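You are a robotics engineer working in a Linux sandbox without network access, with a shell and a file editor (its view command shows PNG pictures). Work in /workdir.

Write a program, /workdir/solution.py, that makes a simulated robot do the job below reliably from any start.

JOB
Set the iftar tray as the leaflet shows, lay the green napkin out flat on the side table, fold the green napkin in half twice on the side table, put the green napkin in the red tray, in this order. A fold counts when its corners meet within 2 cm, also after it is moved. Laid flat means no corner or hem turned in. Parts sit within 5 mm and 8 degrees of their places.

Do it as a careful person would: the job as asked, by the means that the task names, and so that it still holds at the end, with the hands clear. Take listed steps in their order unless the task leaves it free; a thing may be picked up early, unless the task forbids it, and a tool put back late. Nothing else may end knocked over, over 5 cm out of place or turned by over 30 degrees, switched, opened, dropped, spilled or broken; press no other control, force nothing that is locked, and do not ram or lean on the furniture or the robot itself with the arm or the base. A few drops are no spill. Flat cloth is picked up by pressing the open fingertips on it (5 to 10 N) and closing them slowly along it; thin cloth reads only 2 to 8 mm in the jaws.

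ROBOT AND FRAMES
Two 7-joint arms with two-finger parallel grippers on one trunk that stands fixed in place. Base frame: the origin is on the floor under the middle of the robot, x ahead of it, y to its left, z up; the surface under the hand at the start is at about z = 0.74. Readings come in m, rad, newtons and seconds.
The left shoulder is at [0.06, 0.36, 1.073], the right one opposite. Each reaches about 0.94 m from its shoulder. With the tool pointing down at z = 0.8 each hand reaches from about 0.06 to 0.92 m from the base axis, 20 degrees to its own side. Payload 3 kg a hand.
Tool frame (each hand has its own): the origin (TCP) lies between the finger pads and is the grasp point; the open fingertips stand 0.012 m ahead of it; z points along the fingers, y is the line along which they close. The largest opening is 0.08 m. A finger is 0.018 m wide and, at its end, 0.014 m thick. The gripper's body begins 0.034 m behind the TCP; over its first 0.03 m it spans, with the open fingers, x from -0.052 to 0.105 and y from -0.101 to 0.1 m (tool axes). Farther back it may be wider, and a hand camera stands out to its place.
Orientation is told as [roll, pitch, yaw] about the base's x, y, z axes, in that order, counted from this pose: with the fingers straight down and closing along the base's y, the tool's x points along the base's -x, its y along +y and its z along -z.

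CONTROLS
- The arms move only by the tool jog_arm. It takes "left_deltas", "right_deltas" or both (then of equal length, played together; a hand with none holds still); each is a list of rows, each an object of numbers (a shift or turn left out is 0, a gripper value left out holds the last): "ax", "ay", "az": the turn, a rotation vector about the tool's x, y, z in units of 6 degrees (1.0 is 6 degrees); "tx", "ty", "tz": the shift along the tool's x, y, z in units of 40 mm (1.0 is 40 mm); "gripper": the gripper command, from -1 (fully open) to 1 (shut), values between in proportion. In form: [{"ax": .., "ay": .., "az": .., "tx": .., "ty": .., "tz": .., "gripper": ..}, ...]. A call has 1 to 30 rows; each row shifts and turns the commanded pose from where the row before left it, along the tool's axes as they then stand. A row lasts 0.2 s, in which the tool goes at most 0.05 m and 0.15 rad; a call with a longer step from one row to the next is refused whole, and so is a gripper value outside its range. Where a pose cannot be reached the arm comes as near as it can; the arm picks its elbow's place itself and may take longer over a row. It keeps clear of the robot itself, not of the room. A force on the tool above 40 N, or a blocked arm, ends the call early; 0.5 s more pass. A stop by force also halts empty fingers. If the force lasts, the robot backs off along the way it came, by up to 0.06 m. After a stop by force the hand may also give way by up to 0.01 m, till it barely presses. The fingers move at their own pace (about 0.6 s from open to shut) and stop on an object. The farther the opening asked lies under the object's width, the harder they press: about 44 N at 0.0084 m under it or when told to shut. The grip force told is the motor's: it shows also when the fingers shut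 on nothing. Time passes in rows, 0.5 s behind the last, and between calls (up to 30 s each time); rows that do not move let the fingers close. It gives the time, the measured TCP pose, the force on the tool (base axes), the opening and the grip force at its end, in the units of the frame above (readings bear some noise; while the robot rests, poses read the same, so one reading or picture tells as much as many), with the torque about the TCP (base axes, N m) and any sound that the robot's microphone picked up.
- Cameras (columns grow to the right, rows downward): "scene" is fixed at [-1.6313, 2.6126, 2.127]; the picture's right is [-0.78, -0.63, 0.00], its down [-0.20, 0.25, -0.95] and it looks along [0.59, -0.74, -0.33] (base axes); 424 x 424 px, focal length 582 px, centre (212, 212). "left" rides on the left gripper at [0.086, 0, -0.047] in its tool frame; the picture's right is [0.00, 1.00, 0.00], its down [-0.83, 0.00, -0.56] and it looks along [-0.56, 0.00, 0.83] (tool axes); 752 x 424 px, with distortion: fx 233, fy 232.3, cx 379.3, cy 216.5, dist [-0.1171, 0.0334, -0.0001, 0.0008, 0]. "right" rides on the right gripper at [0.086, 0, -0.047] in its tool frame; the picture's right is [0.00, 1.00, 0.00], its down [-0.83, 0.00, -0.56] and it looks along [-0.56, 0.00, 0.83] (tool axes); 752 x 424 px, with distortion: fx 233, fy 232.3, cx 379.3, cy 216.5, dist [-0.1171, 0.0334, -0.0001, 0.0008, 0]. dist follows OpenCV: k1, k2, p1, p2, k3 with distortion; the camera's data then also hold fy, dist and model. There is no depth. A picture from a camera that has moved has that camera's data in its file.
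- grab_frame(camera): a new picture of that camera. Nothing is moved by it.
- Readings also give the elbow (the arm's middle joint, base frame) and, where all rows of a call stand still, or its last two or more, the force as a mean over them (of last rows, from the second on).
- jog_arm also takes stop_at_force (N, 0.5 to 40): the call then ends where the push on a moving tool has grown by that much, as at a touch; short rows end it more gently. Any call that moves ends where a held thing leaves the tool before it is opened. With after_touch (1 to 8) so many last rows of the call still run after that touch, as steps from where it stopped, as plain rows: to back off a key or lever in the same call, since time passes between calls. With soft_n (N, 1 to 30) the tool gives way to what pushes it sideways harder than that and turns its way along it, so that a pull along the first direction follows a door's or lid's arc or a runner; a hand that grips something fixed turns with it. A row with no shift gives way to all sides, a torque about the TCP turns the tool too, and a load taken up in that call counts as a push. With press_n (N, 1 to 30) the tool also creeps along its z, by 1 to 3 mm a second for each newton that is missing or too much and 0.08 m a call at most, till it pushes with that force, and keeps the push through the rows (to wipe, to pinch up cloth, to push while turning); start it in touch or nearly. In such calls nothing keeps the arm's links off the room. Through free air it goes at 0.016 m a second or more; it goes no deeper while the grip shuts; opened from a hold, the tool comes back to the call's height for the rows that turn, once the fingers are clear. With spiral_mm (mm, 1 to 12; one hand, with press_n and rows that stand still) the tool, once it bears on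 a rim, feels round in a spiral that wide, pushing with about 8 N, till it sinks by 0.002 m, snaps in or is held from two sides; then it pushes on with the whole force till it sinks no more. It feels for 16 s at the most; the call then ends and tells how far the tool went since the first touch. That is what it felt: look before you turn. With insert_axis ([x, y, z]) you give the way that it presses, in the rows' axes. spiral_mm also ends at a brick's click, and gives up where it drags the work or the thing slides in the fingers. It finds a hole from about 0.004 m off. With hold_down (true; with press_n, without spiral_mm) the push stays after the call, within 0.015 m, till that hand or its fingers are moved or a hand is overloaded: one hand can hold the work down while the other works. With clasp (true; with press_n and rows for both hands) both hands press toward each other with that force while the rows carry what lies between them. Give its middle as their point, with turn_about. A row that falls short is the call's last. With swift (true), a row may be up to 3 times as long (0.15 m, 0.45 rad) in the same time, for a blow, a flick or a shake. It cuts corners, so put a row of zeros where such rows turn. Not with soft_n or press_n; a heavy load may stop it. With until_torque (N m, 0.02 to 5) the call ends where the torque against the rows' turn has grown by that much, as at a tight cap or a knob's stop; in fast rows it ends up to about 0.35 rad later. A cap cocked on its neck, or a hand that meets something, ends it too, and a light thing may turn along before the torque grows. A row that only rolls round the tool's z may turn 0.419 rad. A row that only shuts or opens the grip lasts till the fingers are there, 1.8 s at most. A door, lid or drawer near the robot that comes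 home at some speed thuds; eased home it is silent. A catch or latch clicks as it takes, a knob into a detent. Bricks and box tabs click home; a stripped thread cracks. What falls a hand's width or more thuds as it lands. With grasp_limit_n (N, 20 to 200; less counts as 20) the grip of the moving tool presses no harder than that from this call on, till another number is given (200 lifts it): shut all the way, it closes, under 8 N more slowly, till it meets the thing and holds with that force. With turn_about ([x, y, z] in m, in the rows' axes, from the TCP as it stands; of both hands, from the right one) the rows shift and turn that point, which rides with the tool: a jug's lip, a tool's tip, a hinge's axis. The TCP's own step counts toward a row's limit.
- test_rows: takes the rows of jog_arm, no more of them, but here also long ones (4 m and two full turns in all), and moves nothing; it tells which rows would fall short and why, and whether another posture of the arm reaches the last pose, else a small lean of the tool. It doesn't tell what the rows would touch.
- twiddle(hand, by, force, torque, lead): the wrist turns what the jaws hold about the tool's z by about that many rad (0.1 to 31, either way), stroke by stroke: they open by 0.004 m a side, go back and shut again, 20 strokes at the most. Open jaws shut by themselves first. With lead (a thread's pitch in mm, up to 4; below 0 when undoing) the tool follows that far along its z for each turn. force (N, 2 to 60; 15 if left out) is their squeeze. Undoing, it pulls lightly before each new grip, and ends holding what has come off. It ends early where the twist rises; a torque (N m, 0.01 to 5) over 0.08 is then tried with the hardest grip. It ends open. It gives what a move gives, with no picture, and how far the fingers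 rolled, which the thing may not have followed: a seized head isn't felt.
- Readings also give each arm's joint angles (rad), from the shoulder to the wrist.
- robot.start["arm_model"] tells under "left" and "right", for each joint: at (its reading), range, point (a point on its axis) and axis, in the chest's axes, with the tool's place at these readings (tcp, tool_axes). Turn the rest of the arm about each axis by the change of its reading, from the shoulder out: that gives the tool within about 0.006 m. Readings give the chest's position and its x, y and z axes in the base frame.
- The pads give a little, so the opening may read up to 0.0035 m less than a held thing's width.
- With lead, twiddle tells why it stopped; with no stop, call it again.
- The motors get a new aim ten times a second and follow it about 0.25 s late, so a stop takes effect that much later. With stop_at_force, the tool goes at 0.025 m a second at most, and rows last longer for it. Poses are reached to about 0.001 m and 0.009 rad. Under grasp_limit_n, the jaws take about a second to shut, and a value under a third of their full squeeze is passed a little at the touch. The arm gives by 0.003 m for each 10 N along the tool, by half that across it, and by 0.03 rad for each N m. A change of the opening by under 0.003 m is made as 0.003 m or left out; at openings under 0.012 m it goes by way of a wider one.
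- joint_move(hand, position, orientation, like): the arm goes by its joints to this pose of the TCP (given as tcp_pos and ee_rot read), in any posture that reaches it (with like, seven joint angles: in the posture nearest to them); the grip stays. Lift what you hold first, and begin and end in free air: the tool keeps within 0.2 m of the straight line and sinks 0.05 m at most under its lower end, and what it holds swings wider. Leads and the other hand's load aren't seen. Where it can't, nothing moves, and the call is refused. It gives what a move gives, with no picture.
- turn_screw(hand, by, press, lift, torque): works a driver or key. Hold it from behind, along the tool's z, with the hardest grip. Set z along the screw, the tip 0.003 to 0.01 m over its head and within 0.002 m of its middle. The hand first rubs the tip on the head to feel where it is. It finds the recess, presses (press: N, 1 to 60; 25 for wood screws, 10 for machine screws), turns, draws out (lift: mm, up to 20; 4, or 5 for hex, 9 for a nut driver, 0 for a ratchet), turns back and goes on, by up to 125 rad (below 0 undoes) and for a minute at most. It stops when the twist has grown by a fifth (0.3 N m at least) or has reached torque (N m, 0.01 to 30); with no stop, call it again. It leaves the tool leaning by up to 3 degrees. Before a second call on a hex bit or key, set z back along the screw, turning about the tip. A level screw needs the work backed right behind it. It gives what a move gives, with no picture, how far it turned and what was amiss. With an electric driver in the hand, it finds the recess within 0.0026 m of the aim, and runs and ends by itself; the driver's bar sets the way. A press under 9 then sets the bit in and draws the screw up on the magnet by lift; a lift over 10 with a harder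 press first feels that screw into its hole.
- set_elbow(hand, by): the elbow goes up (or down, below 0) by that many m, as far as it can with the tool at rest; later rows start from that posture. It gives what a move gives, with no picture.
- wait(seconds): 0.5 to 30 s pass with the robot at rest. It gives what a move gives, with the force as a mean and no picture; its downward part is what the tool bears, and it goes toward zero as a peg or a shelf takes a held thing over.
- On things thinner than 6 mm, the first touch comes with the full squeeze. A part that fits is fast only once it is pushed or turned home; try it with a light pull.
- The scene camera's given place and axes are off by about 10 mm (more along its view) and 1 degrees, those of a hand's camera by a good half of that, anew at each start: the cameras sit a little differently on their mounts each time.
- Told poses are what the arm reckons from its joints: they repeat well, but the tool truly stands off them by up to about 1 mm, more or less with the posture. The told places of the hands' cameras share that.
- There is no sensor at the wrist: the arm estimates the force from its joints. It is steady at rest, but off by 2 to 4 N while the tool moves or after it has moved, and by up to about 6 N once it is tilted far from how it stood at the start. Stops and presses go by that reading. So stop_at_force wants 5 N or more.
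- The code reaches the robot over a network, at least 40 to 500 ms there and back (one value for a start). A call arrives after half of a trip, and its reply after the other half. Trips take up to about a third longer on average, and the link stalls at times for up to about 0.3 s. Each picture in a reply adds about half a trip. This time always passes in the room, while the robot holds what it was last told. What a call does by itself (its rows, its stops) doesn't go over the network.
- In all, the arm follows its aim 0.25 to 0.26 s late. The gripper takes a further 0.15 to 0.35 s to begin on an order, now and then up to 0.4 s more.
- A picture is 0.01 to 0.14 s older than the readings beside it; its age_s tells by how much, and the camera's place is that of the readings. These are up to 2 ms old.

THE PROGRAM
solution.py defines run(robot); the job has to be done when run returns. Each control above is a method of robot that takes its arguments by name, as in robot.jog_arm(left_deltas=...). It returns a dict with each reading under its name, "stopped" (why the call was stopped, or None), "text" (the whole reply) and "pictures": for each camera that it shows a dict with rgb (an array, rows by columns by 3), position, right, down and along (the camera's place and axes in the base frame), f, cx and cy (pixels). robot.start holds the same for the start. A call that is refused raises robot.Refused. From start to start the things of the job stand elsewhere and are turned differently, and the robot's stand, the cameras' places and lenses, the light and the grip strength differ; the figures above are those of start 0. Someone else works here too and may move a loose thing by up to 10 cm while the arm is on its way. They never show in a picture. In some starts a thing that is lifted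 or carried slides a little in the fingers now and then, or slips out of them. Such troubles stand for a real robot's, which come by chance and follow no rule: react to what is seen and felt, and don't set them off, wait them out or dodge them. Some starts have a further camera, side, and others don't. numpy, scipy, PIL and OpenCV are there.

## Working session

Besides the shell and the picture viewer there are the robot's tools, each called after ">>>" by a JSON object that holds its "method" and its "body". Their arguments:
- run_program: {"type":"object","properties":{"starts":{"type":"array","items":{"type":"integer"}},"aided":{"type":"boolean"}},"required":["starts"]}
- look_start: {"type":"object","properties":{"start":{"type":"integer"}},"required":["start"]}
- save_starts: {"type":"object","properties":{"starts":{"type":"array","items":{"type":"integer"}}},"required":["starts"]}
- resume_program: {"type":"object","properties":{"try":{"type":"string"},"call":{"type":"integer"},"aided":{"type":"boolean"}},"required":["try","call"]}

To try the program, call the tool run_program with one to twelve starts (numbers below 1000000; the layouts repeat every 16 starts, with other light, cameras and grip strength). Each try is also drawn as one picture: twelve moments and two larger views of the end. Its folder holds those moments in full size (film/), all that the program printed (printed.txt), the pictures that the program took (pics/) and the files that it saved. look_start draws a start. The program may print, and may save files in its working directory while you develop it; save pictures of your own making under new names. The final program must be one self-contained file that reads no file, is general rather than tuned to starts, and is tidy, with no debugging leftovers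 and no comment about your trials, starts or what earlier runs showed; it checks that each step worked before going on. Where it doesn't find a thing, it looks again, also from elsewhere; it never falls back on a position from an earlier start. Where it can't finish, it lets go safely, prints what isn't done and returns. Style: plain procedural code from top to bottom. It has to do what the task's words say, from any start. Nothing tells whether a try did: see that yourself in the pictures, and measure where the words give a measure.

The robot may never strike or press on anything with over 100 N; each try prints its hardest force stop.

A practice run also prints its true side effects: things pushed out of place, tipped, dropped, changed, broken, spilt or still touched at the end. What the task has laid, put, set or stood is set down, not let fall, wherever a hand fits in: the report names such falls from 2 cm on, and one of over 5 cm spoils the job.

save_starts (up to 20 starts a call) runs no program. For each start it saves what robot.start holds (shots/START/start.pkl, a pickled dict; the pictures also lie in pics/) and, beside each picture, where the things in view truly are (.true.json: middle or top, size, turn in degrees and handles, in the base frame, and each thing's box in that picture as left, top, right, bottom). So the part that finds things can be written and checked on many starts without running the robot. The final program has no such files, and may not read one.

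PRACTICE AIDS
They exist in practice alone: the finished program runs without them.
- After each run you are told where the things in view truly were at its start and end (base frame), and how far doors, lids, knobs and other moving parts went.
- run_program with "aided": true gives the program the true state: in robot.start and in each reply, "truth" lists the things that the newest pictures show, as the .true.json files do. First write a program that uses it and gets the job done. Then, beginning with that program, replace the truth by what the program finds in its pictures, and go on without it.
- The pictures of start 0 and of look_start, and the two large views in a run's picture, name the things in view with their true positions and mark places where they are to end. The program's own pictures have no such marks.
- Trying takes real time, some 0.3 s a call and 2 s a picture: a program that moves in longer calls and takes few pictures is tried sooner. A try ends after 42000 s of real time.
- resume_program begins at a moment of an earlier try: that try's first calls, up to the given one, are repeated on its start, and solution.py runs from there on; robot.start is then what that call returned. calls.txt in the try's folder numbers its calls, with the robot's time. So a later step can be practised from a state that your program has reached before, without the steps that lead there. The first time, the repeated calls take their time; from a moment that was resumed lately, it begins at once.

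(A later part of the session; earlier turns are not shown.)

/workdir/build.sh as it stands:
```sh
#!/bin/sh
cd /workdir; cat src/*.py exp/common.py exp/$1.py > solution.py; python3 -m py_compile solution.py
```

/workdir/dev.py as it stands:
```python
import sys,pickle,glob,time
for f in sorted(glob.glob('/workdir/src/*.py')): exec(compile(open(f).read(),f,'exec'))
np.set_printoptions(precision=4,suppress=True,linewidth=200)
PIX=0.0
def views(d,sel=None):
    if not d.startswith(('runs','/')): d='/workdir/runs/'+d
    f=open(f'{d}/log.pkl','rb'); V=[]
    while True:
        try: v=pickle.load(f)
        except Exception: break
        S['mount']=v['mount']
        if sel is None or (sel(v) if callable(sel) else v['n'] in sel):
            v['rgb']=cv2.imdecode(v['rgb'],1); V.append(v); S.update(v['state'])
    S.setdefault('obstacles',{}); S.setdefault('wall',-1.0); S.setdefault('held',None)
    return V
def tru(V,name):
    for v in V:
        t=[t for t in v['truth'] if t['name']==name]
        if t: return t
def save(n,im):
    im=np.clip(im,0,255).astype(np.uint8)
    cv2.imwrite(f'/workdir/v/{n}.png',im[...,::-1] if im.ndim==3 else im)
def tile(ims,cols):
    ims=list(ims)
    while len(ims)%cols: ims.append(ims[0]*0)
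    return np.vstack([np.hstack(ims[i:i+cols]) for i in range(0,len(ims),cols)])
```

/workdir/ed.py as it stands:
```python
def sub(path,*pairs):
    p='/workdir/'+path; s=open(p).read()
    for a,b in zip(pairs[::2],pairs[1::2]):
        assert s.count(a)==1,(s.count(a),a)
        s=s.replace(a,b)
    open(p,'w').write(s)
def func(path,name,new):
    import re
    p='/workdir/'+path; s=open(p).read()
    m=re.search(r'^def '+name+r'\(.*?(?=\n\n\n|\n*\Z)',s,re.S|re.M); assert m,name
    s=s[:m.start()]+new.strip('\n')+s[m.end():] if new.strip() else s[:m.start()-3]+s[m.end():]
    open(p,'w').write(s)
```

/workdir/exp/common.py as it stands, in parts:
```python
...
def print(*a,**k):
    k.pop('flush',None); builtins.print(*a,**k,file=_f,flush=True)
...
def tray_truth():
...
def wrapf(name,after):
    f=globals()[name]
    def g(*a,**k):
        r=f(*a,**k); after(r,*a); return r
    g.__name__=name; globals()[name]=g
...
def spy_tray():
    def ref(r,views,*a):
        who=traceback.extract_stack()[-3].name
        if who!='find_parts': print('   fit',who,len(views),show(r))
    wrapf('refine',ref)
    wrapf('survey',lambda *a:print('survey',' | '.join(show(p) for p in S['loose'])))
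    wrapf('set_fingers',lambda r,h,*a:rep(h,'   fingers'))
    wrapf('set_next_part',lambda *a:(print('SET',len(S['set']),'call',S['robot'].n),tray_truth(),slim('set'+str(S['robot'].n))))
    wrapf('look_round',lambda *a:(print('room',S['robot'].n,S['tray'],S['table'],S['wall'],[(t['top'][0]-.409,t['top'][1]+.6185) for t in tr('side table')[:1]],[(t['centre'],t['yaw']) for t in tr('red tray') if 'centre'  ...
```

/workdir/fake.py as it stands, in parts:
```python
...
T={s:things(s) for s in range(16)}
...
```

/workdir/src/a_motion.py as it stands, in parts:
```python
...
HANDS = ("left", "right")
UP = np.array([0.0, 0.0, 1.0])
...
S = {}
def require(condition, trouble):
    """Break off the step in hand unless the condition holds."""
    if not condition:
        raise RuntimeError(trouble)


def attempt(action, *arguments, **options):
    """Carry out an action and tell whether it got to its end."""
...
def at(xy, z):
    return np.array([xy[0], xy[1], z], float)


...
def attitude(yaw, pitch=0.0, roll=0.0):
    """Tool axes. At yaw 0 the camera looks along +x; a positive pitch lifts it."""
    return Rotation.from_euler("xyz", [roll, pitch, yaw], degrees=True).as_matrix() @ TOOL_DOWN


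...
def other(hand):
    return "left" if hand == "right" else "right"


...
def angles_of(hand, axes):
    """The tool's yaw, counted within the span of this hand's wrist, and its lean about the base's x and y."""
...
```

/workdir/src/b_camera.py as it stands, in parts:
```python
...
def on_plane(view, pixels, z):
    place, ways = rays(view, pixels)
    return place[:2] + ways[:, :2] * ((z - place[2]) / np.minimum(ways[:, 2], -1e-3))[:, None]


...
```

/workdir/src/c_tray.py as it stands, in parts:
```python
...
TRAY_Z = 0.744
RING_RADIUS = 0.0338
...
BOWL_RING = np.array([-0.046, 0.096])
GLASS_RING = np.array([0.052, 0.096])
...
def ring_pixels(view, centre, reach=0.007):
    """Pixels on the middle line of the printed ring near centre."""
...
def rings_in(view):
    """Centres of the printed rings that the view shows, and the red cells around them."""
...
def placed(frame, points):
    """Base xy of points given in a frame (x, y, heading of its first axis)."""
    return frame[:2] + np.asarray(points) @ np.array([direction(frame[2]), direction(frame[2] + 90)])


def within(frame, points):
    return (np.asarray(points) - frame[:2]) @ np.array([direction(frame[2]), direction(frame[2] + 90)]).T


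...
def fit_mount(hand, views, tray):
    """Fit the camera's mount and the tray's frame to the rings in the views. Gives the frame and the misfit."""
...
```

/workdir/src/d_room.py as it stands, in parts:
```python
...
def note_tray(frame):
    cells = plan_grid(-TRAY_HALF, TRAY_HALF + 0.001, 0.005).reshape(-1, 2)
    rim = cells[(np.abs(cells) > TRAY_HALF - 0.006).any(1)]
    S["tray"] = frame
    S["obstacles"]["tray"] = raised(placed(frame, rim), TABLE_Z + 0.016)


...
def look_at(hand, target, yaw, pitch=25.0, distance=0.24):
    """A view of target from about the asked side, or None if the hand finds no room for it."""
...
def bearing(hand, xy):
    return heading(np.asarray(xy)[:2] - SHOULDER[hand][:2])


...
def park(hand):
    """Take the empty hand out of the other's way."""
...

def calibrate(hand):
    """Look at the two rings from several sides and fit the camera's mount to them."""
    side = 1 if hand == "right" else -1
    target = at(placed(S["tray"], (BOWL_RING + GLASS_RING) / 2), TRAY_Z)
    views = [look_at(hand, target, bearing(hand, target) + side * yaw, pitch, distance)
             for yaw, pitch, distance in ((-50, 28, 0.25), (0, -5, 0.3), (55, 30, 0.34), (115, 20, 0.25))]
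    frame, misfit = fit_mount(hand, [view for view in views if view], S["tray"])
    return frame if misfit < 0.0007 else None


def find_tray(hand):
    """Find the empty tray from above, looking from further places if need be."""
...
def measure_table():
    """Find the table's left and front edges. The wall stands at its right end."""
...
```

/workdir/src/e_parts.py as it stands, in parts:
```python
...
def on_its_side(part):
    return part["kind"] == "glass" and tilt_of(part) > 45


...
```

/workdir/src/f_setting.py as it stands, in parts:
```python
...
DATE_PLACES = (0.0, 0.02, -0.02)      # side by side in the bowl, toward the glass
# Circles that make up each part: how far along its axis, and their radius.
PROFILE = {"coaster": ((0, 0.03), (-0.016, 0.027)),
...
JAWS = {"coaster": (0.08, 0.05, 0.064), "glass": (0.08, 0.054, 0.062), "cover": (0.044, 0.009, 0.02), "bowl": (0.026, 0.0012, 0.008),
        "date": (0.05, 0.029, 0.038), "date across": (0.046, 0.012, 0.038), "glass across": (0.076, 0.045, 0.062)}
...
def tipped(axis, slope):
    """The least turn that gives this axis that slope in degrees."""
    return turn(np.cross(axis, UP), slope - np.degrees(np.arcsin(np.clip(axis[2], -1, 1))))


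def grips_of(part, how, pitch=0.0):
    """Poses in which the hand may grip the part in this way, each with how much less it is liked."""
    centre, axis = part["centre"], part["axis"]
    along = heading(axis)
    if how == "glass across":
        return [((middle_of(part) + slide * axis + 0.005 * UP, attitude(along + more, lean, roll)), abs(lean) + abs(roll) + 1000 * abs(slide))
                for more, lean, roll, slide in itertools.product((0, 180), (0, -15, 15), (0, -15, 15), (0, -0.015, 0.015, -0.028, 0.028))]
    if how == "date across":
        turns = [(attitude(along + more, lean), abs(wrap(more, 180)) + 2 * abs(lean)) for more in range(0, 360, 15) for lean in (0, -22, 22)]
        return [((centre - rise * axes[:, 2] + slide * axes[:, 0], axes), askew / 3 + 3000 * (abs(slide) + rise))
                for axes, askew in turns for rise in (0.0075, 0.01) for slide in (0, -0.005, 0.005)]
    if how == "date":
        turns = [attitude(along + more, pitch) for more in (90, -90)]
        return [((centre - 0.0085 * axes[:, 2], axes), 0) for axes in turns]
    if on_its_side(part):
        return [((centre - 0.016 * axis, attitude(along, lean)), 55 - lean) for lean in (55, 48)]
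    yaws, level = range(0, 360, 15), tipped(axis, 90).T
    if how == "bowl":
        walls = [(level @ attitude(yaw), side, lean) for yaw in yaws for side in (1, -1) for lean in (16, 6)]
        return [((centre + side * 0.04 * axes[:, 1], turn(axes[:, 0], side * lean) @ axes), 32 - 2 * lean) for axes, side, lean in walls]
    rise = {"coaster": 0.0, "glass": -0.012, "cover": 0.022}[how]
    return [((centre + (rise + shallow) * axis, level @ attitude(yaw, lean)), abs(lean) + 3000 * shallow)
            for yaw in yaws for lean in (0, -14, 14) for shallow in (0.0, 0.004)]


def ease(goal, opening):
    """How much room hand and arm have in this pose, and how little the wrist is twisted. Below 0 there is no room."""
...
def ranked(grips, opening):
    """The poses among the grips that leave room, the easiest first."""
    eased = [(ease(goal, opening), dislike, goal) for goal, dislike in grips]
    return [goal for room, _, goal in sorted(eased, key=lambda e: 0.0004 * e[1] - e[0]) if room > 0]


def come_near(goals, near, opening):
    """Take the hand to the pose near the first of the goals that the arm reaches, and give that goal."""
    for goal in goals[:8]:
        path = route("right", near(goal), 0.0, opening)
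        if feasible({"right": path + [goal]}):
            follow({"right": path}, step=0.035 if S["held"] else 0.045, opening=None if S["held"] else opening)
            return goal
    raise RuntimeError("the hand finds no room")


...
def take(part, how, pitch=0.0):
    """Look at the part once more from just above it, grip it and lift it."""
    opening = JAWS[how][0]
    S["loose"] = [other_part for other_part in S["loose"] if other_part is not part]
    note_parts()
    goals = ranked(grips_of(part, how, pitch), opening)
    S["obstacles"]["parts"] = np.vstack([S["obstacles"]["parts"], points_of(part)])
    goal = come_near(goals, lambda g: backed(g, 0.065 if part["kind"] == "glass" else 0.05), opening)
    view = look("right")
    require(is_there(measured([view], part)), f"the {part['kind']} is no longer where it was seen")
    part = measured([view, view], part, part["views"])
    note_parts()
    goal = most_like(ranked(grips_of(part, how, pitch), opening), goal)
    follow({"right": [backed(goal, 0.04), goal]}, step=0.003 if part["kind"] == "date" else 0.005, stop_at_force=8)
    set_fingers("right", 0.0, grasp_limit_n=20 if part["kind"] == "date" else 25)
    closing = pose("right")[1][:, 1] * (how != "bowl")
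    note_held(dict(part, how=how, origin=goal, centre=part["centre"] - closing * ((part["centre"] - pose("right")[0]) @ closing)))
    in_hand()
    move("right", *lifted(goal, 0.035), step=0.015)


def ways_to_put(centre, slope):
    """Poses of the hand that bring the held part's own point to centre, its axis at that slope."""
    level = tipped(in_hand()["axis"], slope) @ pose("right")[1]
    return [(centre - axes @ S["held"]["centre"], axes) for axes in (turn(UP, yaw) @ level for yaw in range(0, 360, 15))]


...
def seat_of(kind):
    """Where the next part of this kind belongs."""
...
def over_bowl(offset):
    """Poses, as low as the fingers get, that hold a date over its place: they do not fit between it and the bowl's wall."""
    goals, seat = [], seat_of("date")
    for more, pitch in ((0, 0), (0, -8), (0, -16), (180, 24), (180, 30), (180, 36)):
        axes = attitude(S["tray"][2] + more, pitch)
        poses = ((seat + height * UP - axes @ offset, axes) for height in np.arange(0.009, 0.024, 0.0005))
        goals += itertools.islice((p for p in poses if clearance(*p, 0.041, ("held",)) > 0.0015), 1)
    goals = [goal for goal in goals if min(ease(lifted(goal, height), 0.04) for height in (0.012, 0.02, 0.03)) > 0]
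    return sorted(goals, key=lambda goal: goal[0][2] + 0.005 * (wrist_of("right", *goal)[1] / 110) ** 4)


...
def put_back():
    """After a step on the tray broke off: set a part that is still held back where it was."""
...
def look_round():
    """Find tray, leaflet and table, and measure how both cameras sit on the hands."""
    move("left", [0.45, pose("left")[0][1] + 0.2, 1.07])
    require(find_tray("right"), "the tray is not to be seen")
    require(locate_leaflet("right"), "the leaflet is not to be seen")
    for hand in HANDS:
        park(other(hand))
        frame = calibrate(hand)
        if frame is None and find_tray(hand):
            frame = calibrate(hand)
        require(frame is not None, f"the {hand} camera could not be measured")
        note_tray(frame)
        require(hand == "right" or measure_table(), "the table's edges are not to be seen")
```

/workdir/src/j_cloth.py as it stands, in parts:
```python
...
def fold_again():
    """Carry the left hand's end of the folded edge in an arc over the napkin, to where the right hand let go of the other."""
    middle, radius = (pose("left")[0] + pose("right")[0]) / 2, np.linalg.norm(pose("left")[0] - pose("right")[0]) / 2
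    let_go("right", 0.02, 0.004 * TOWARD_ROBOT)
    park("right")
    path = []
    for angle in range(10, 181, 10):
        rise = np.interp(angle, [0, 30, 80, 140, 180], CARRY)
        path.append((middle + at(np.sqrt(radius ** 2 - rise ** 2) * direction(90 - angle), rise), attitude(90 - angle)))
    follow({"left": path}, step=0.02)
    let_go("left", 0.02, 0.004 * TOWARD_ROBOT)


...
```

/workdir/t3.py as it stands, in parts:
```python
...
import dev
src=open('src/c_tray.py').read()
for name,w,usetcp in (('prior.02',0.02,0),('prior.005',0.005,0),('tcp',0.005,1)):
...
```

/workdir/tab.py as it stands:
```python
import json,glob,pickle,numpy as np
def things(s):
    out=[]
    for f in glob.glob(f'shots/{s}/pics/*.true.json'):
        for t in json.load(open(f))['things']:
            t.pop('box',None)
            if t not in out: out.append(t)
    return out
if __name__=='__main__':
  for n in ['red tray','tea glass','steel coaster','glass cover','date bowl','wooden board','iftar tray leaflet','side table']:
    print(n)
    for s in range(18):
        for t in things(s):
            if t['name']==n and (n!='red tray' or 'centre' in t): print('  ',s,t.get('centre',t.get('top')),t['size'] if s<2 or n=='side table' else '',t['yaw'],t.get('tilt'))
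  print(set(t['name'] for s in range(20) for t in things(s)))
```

```bash
cd /workdir && python3 - <<'EOF'
from ed import *
F='src/f_setting.py'
sub(F,'''def come_near(''','''def with_room_at_seat(part, grips):
    """Those of the grips round an upright part with which it can also be put on its seat, liked the more the easier that is."""
    kind = part["kind"]
    there = grips_of(dict(part, centre=seat_of(kind), axis=UP), kind)
    rooms = np.reshape([ease(goal, JAWS[kind][0]) for goal, _ in there], (len(YAWS), -1)).max(0)
    return [(goal, dislike - 2500 * room) for (goal, dislike), room in zip(grips, itertools.cycle(rooms)) if room > 0]


def come_near(''',
'''    goals = ranked(grips_of(part, how, pitch), opening)
''','''    grips = grips_of(part, how, pitch)
    goals = ranked(grips if part["kind"] == "date" or on_its_side(part) else with_room_at_seat(part, grips), opening)
''',
'    yaws, level = range(0, 360, 15), tipped(axis, 90).T','    level = tipped(axis, 90).T',
'for yaw in yaws for side','for yaw in YAWS for side','for yaw in yaws for lean','for yaw in YAWS for lean',
'for more in range(0, 360, 15) for lean','for more in YAWS for lean','for yaw in range(0, 360, 15))]','for yaw in YAWS)]',
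'# Circles that','YAWS = range(0, 360, 15)\n# Circles that')
EOF
./build.sh e22; (timeout 550 python3 fake.py 7 14 2 8 13 15 0 1 11 > /tmp/f1 2>&1 &  python3 - <<'EOF'
from dev import *
for s in (13,0,1,2):
    V=views(f'083_start{s}',lambda v:v['hand']=='left' and 'calib' in v['tag'])
    S['mount']['left']=np.zeros(6)
    print(s,[(v['tool'][0].round(2),angles_of('left',v['tool'][1]).round(),len(rings_in(v)[0])) for v in V],fit_mount('left',V,S['tray']))
    if s==13: save('a',cv2.resize(tile([v['rgb'] for v in V],3),None,fx=.6,fy=.6))
EOF
wait); sed 's/\[ */[/g; s/  */ /g; s/.*bowll/bowl/' /tmp/f1
```

```text
13 [(array([ 0.52, -0.28,  0.92]), array([ 3.,  0., -2.]), 2), (array([ 0.55, -0.18,  0.91]), array([-48.,  -4.,  -3.]), 2), (array([ 0.67, -0.1 ,  0.99]), array([-102.,   -0.,    0.]), 1)] (array([   0.5433,   -0.2466, -103.2869]), inf)
0 [(array([ 0.54, -0.26,  0.92]), array([ 4.,  0., -2.]), 2), (array([ 0.56, -0.16,  0.91]), array([-46.,  -4.,  -3.]), 2), (array([ 0.69, -0.08,  0.99]), array([-101.,   -0.,   -0.]), 2)] (array([  0.5532,  -0.2451, -87.9314]), 0.00020761431519402212)
1 [(array([ 0.5 , -0.27,  0.92]), array([ 2.,  0., -2.]), 2), (array([ 0.54, -0.17,  0.91]), array([-48.,  -4.,  -4.]), 2), (array([ 0.66, -0.09,  0.99]), array([-103.,    0.,    0.]), 2)] (array([  0.5306,  -0.246 , -98.9314]), 0.00020835189706151856)
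2 [(array([ 0.34, -0.29,  0.91]), array([-14.,   3.,  13.]), 2), (array([ 0.33, -0.19,  0.91]), array([-64.,  -4.,  -2.]), 2), (array([ 0.44, -0.23,  1.  ]), array([-119.,   13.,   -7.]), 2), (array([ 0.42, -0.31,  0.9 ]), array([-179.,    0.,  -20.]), 2)] (array([  0.4889,  -0.283 , 102.1246]), 0.00020572899457798293)

bowl [45 11 11]>[75 4 15] 0.769 0.81 | dates [37 -13 18]>[97 -22 -3] 0.767 0.8 | datee [7 0 0]>[91 0 0] 0.774 0.82 | set_next_part broke off: the hand finds no room over the bowl.
54 70 12

bowl [150 -14 8]>[75 4 15] 0.769 0.83 | dates [-32 12 19]>[73 -21 6] 0.767 0.8 | datee [-2 0 0]>[80 0 0] 0.774 0.82 | datee [135 11 11]>[80 16 -3] 0.783 0.83 | 73 105 15

bowl [15 15 4]>[75 4 15] 0.769 0.81 | datee [-7 0 0]>[102 0 0] 0.774 0.82 | datee [62 14 -8]>[102 16 3] 0.783 0.83 | datee [-20 0 0]>[102 0 0] 0.783 0.83 | 63 86 13

bowl [30 14 8]>[90 0 16] 0.769 0.81 | datee [-35 0 0]>[118 0 0] 0.774 0.82 | datee [96 16 2]>[118 14 8] 0.783 0.83 | dates [22 0 0]>[52 0 0] 0.767 0.8 | datee [-8 0 0]>[118 0 0] 0.783 0.83 | 81 111 17

bowl [0 -16 0]>[60 -8 -14] 0.769 0.89 | datee [42 0 0]>[77 -35 8] 0.774 0.82 | datee [-6 -1 -6]>[77 -29 7] 0.784 0.83 | datee [101 12 2]>[77 -23 5] 0.785 0.83 | 72 101 17

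bowl [0 -16 0]>[75 -4 -15] 0.769 0.89 | datee [-9 0 0]>[89 -36 1] 0.775 0.82 | dates [81 0 0]>[21 0 0] 0.767 0.8 | datee [51 5 -4]>[89 -30 1] 0.784 0.83 | 63 86 18

bowl [0 -16 0]>[75 -4 -15] 0.769 0.83 | datee [77 0 0]>[93 -36 -2] 0.774 0.82 | datee [150 3 5]>[93 -30 -2] 0.784 0.83 | datee [90 12 0]>[93 -24 -1] 0.785 0.83 | 72 99 16

bowl [30 -14 -8]>[60 -8 -14] 0.769 0.89 | datee [43 0 0]>[81 -36 6] 0.775 0.82 | datee [98 6 1]>[81 -30 5] 0.784 0.83 | dates [67 0 0]>[52 0 0] 0.767 0.8 | datee [-23 -5 -11]>[81 -24 4] 0.785 0.83 | 72 98 20

bowl [15 -15 -4]>[75 -4 -15] 0.769 0.83 | datee [-1 0 0]>[104 -35 -9] 0.775 0.82 | dates [66 0 0]>[21 0 0] 0.767 0.8 | datee [66 5 -2]>[104 -29 -7] 0.784 0.83 | dates [86 0 0]>[41 0 0] 0.767 0.8 | datee [-4 -1 -12]>[104 -23 -6] 0.785 0.83 | 90 124 21
```

View /workdir/v/a.png

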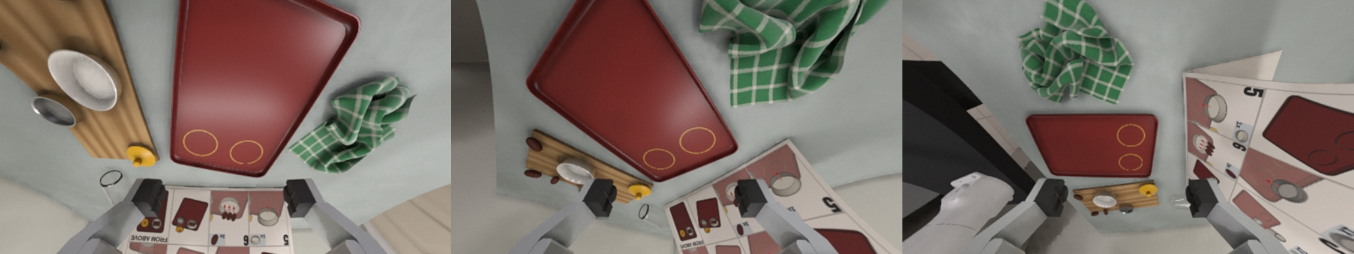

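```bash
cd /workdir && python3 - <<'EOF'
from ed import *
func('src/c_tray.py','fit_mount','''
def fit_mounts(views, tray):
    """Fit the cameras' mounts and the tray's frame to the rings in the views. Gives the frame, or None if they do not fit."""
    seen = []
    for view in views:
        for centre in rings_in(view)[0]:
            ring = min((BOWL_RING, GLASS_RING), key=lambda r: np.linalg.norm(placed(tray, r) - centre))
            seen.append((view, ring, ring_pixels(view, centre)))
    hands = sorted({view["hand"] for view in views})
    if min((sum(view["hand"] == hand for view, _, _ in seen) for hand in hands), default=0) < 5:
        return None

    def misfit(x):
        S["mount"].update(zip(hands, x[3:].reshape(-1, 6).copy()))
        radii = [np.linalg.norm(on_plane(view, pixels, TRAY_Z) - placed(x[:3], ring), axis=1) for view, ring, pixels in seen]
        return np.concatenate([np.concatenate(radii) - RING_RADIUS, np.repeat(0.01 * x[3:], 25)])

    before = dict(S["mount"])
    start = np.concatenate([tray] + [before[hand] for hand in hands])
    fit = least_squares(misfit, start, loss="soft_l1", f_scale=0.0005, x_scale=[0.01, 0.01, 1] + [0.01] * 6 * len(hands))
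    if np.sqrt(np.mean(misfit(fit.x) ** 2)) < 0.0007:
        return fit.x[:3]
    S["mount"] = before
    return None
''')
func('src/d_room.py','calibrate','''
def calibrate(hand, earlier):
    """Look at the two rings from several sides and fit the camera's mount to these and the earlier views. Gives the views."""
    side = 1 if hand == "right" else -1
    for more in (0, 25, -15):
        target = at(placed(S["tray"], (BOWL_RING + GLASS_RING) / 2), TRAY_Z)
        views = list(filter(None, [look_at(hand, target, bearing(hand, target) + side * (yaw + more), pitch, distance)
                                   for yaw, pitch, distance in ((-50, 28, 0.25), (0, -5, 0.3), (55, 30, 0.34), (115, 20, 0.25))]))
        for used in (earlier + views, views):
            frame = fit_mounts(used, S["tray"]) if views else None
            if frame is not None:
                note_tray(frame)
                return views
        find_tray(hand)
    raise RuntimeError(f"the {hand} camera could not be measured")
''')
F='src/f_setting.py'
s=open(F).read(); i=s.index('    for hand in HANDS:\n        park(other(hand))')
open(F,'w').write(s[:i]+'''    park("right")
    views = calibrate("left", [])
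    require(measure_table(), "the table's edges are not to be seen")
    park("left")
    calibrate("right", views)
''')
sub(F,'''    for more, pitch in ((0, 0), (0, -8), (0, -16), (180, 24), (180, 30), (180, 36)):
        axes = attitude(S["tray"][2] + more, pitch)
''','''    for (more, pitch), roll in itertools.product(((0, 0), (0, -8), (0, -16), (180, 24), (180, 30), (180, 36)), (0, -5, 5)):
        axes = attitude(S["tray"][2] + more, pitch, roll)
''',
'''key=lambda goal: goal[0][2] + 0.005''','''key=lambda goal: goal[0][2] + 0.1 * abs(goal[1][2, 1]) + 0.005''')
EOF
./build.sh e22; (timeout 550 python3 fake.py 7 > /tmp/f1 2>&1 &  python3 - <<'EOF'
from dev import *
for s in (0,1,2,4,6,7,8,9,10,11,14):
    V=views(f'083_start{s}',lambda v:'calib' in v['tag']); T=[t for t in tru(V,'red tray') if 'centre' in t][0]; T=np.r_[T['centre'][:2],T['yaw']]; o=[]
    for W in (V,[v for v in V if v['hand']=='right']):
        S['mount']={h:np.zeros(6) for h in HANDS}; F=fit_mounts(W,S['tray']); R=np.array([BOWL_RING,GLASS_RING])
        o.append(((within(T,placed(F,R))-R)*1000).round(1).ravel())
    print(s,len(V),*o)
EOF
wait); sed 's/\[ */[/g; s/  */ /g; s/.*bowll/bowl/' /tmp/f1
```

```text
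0 7 [1.5 0.8 1.4 3. ] [1.7 1.  1.7 3. ]
1 7 [1.  1.3 1.  1.5] [1.  1.1 1.  1.6]
2 8 [-0.1  2.1 -0.1  1.5] [-0.5  1.8 -0.5  1. ]
4 8 [0.4 0.1 0.4 0.9] [0.3 0.7 0.3 1. ]
6 8 [-0.9  0.6 -0.9  0.1] [-0.6  0.7 -0.6  0.7]
7 8 [0.1 1.  0.1 0.9] [-0.1  0.4 -0.1  1.7]
8 8 [0.2 0.9 0.2 1. ] [0.4 0.5 0.4 1.5]
9 8 [-0.   0.5 -0.   0.4] [0.5 1.1 0.5 0.5]
10 8 [-0.5  0.9 -0.5  1.3] [-0.5  1.1 -0.5  1.2]
11 8 [0.4 1.  0.4 2.7] [0.6 1.8 0.6 2.4]
14 8 [-0.4  0.  -0.5  2.2] [-0.6  0.4 -0.6  1.4]

bowl [45 11 11]>[75 4 15] 0.769 0.81 | dates [37 -13 18]>[97 -22 -3] 0.767 0.8 | datee [7 0 0]>[91 0 0] 0.774 0.82 | datee [156 7 15]>[92 16 5] 0.786 0.83 | dates [-58 19 12]>[2 -1 22] 0.767 0.8 | datee [62 0 0]>[91 0 0] 0.783 0.83 | 81 110 35
```

```bash
cd /workdir && sed -i 's/0.096\])/0.097])/' src/c_tray.py && grep -n "_RING = " src/c_tray.py && python3 - <<'EOF'
from ed import *
sub('exp/common.py',"if who!='find_parts': print","if who not in('find_parts','measured','<genexpr>'): print","    wrapf('refine',ref)\n","    wrapf('refine',ref); wrapf('measured',ref)\n")
EOF
cat > exp/e22.py <<'EOF'
def main(robot):
    spy_tray(); look_round(); bad=0
    while len(S['set'])<7 and bad<4 and robot.n<400:
        if not attempt(set_next_part): put_back(); bad+=1
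    tray_truth()
EOF
cat > lg.sh <<'EOF'
#!/bin/bash
grep -v "\[pic\|elbow" runs/$1/log.txt | sed 's/the force on the tool changed.*/TOUCH/; s/(right hand)//; s/hand would fall short://; s/(1 is at the shoulder)//; s/another posture.*//; s/np.float64//g; s/\[ */[/g; s/  */ /g'
EOF
chmod +x lg.sh; ./build.sh e22
```

```text
8:BOWL_RING = np.array([-0.046, 0.097])
9:GLASS_RING = np.array([0.052, 0.097])
```

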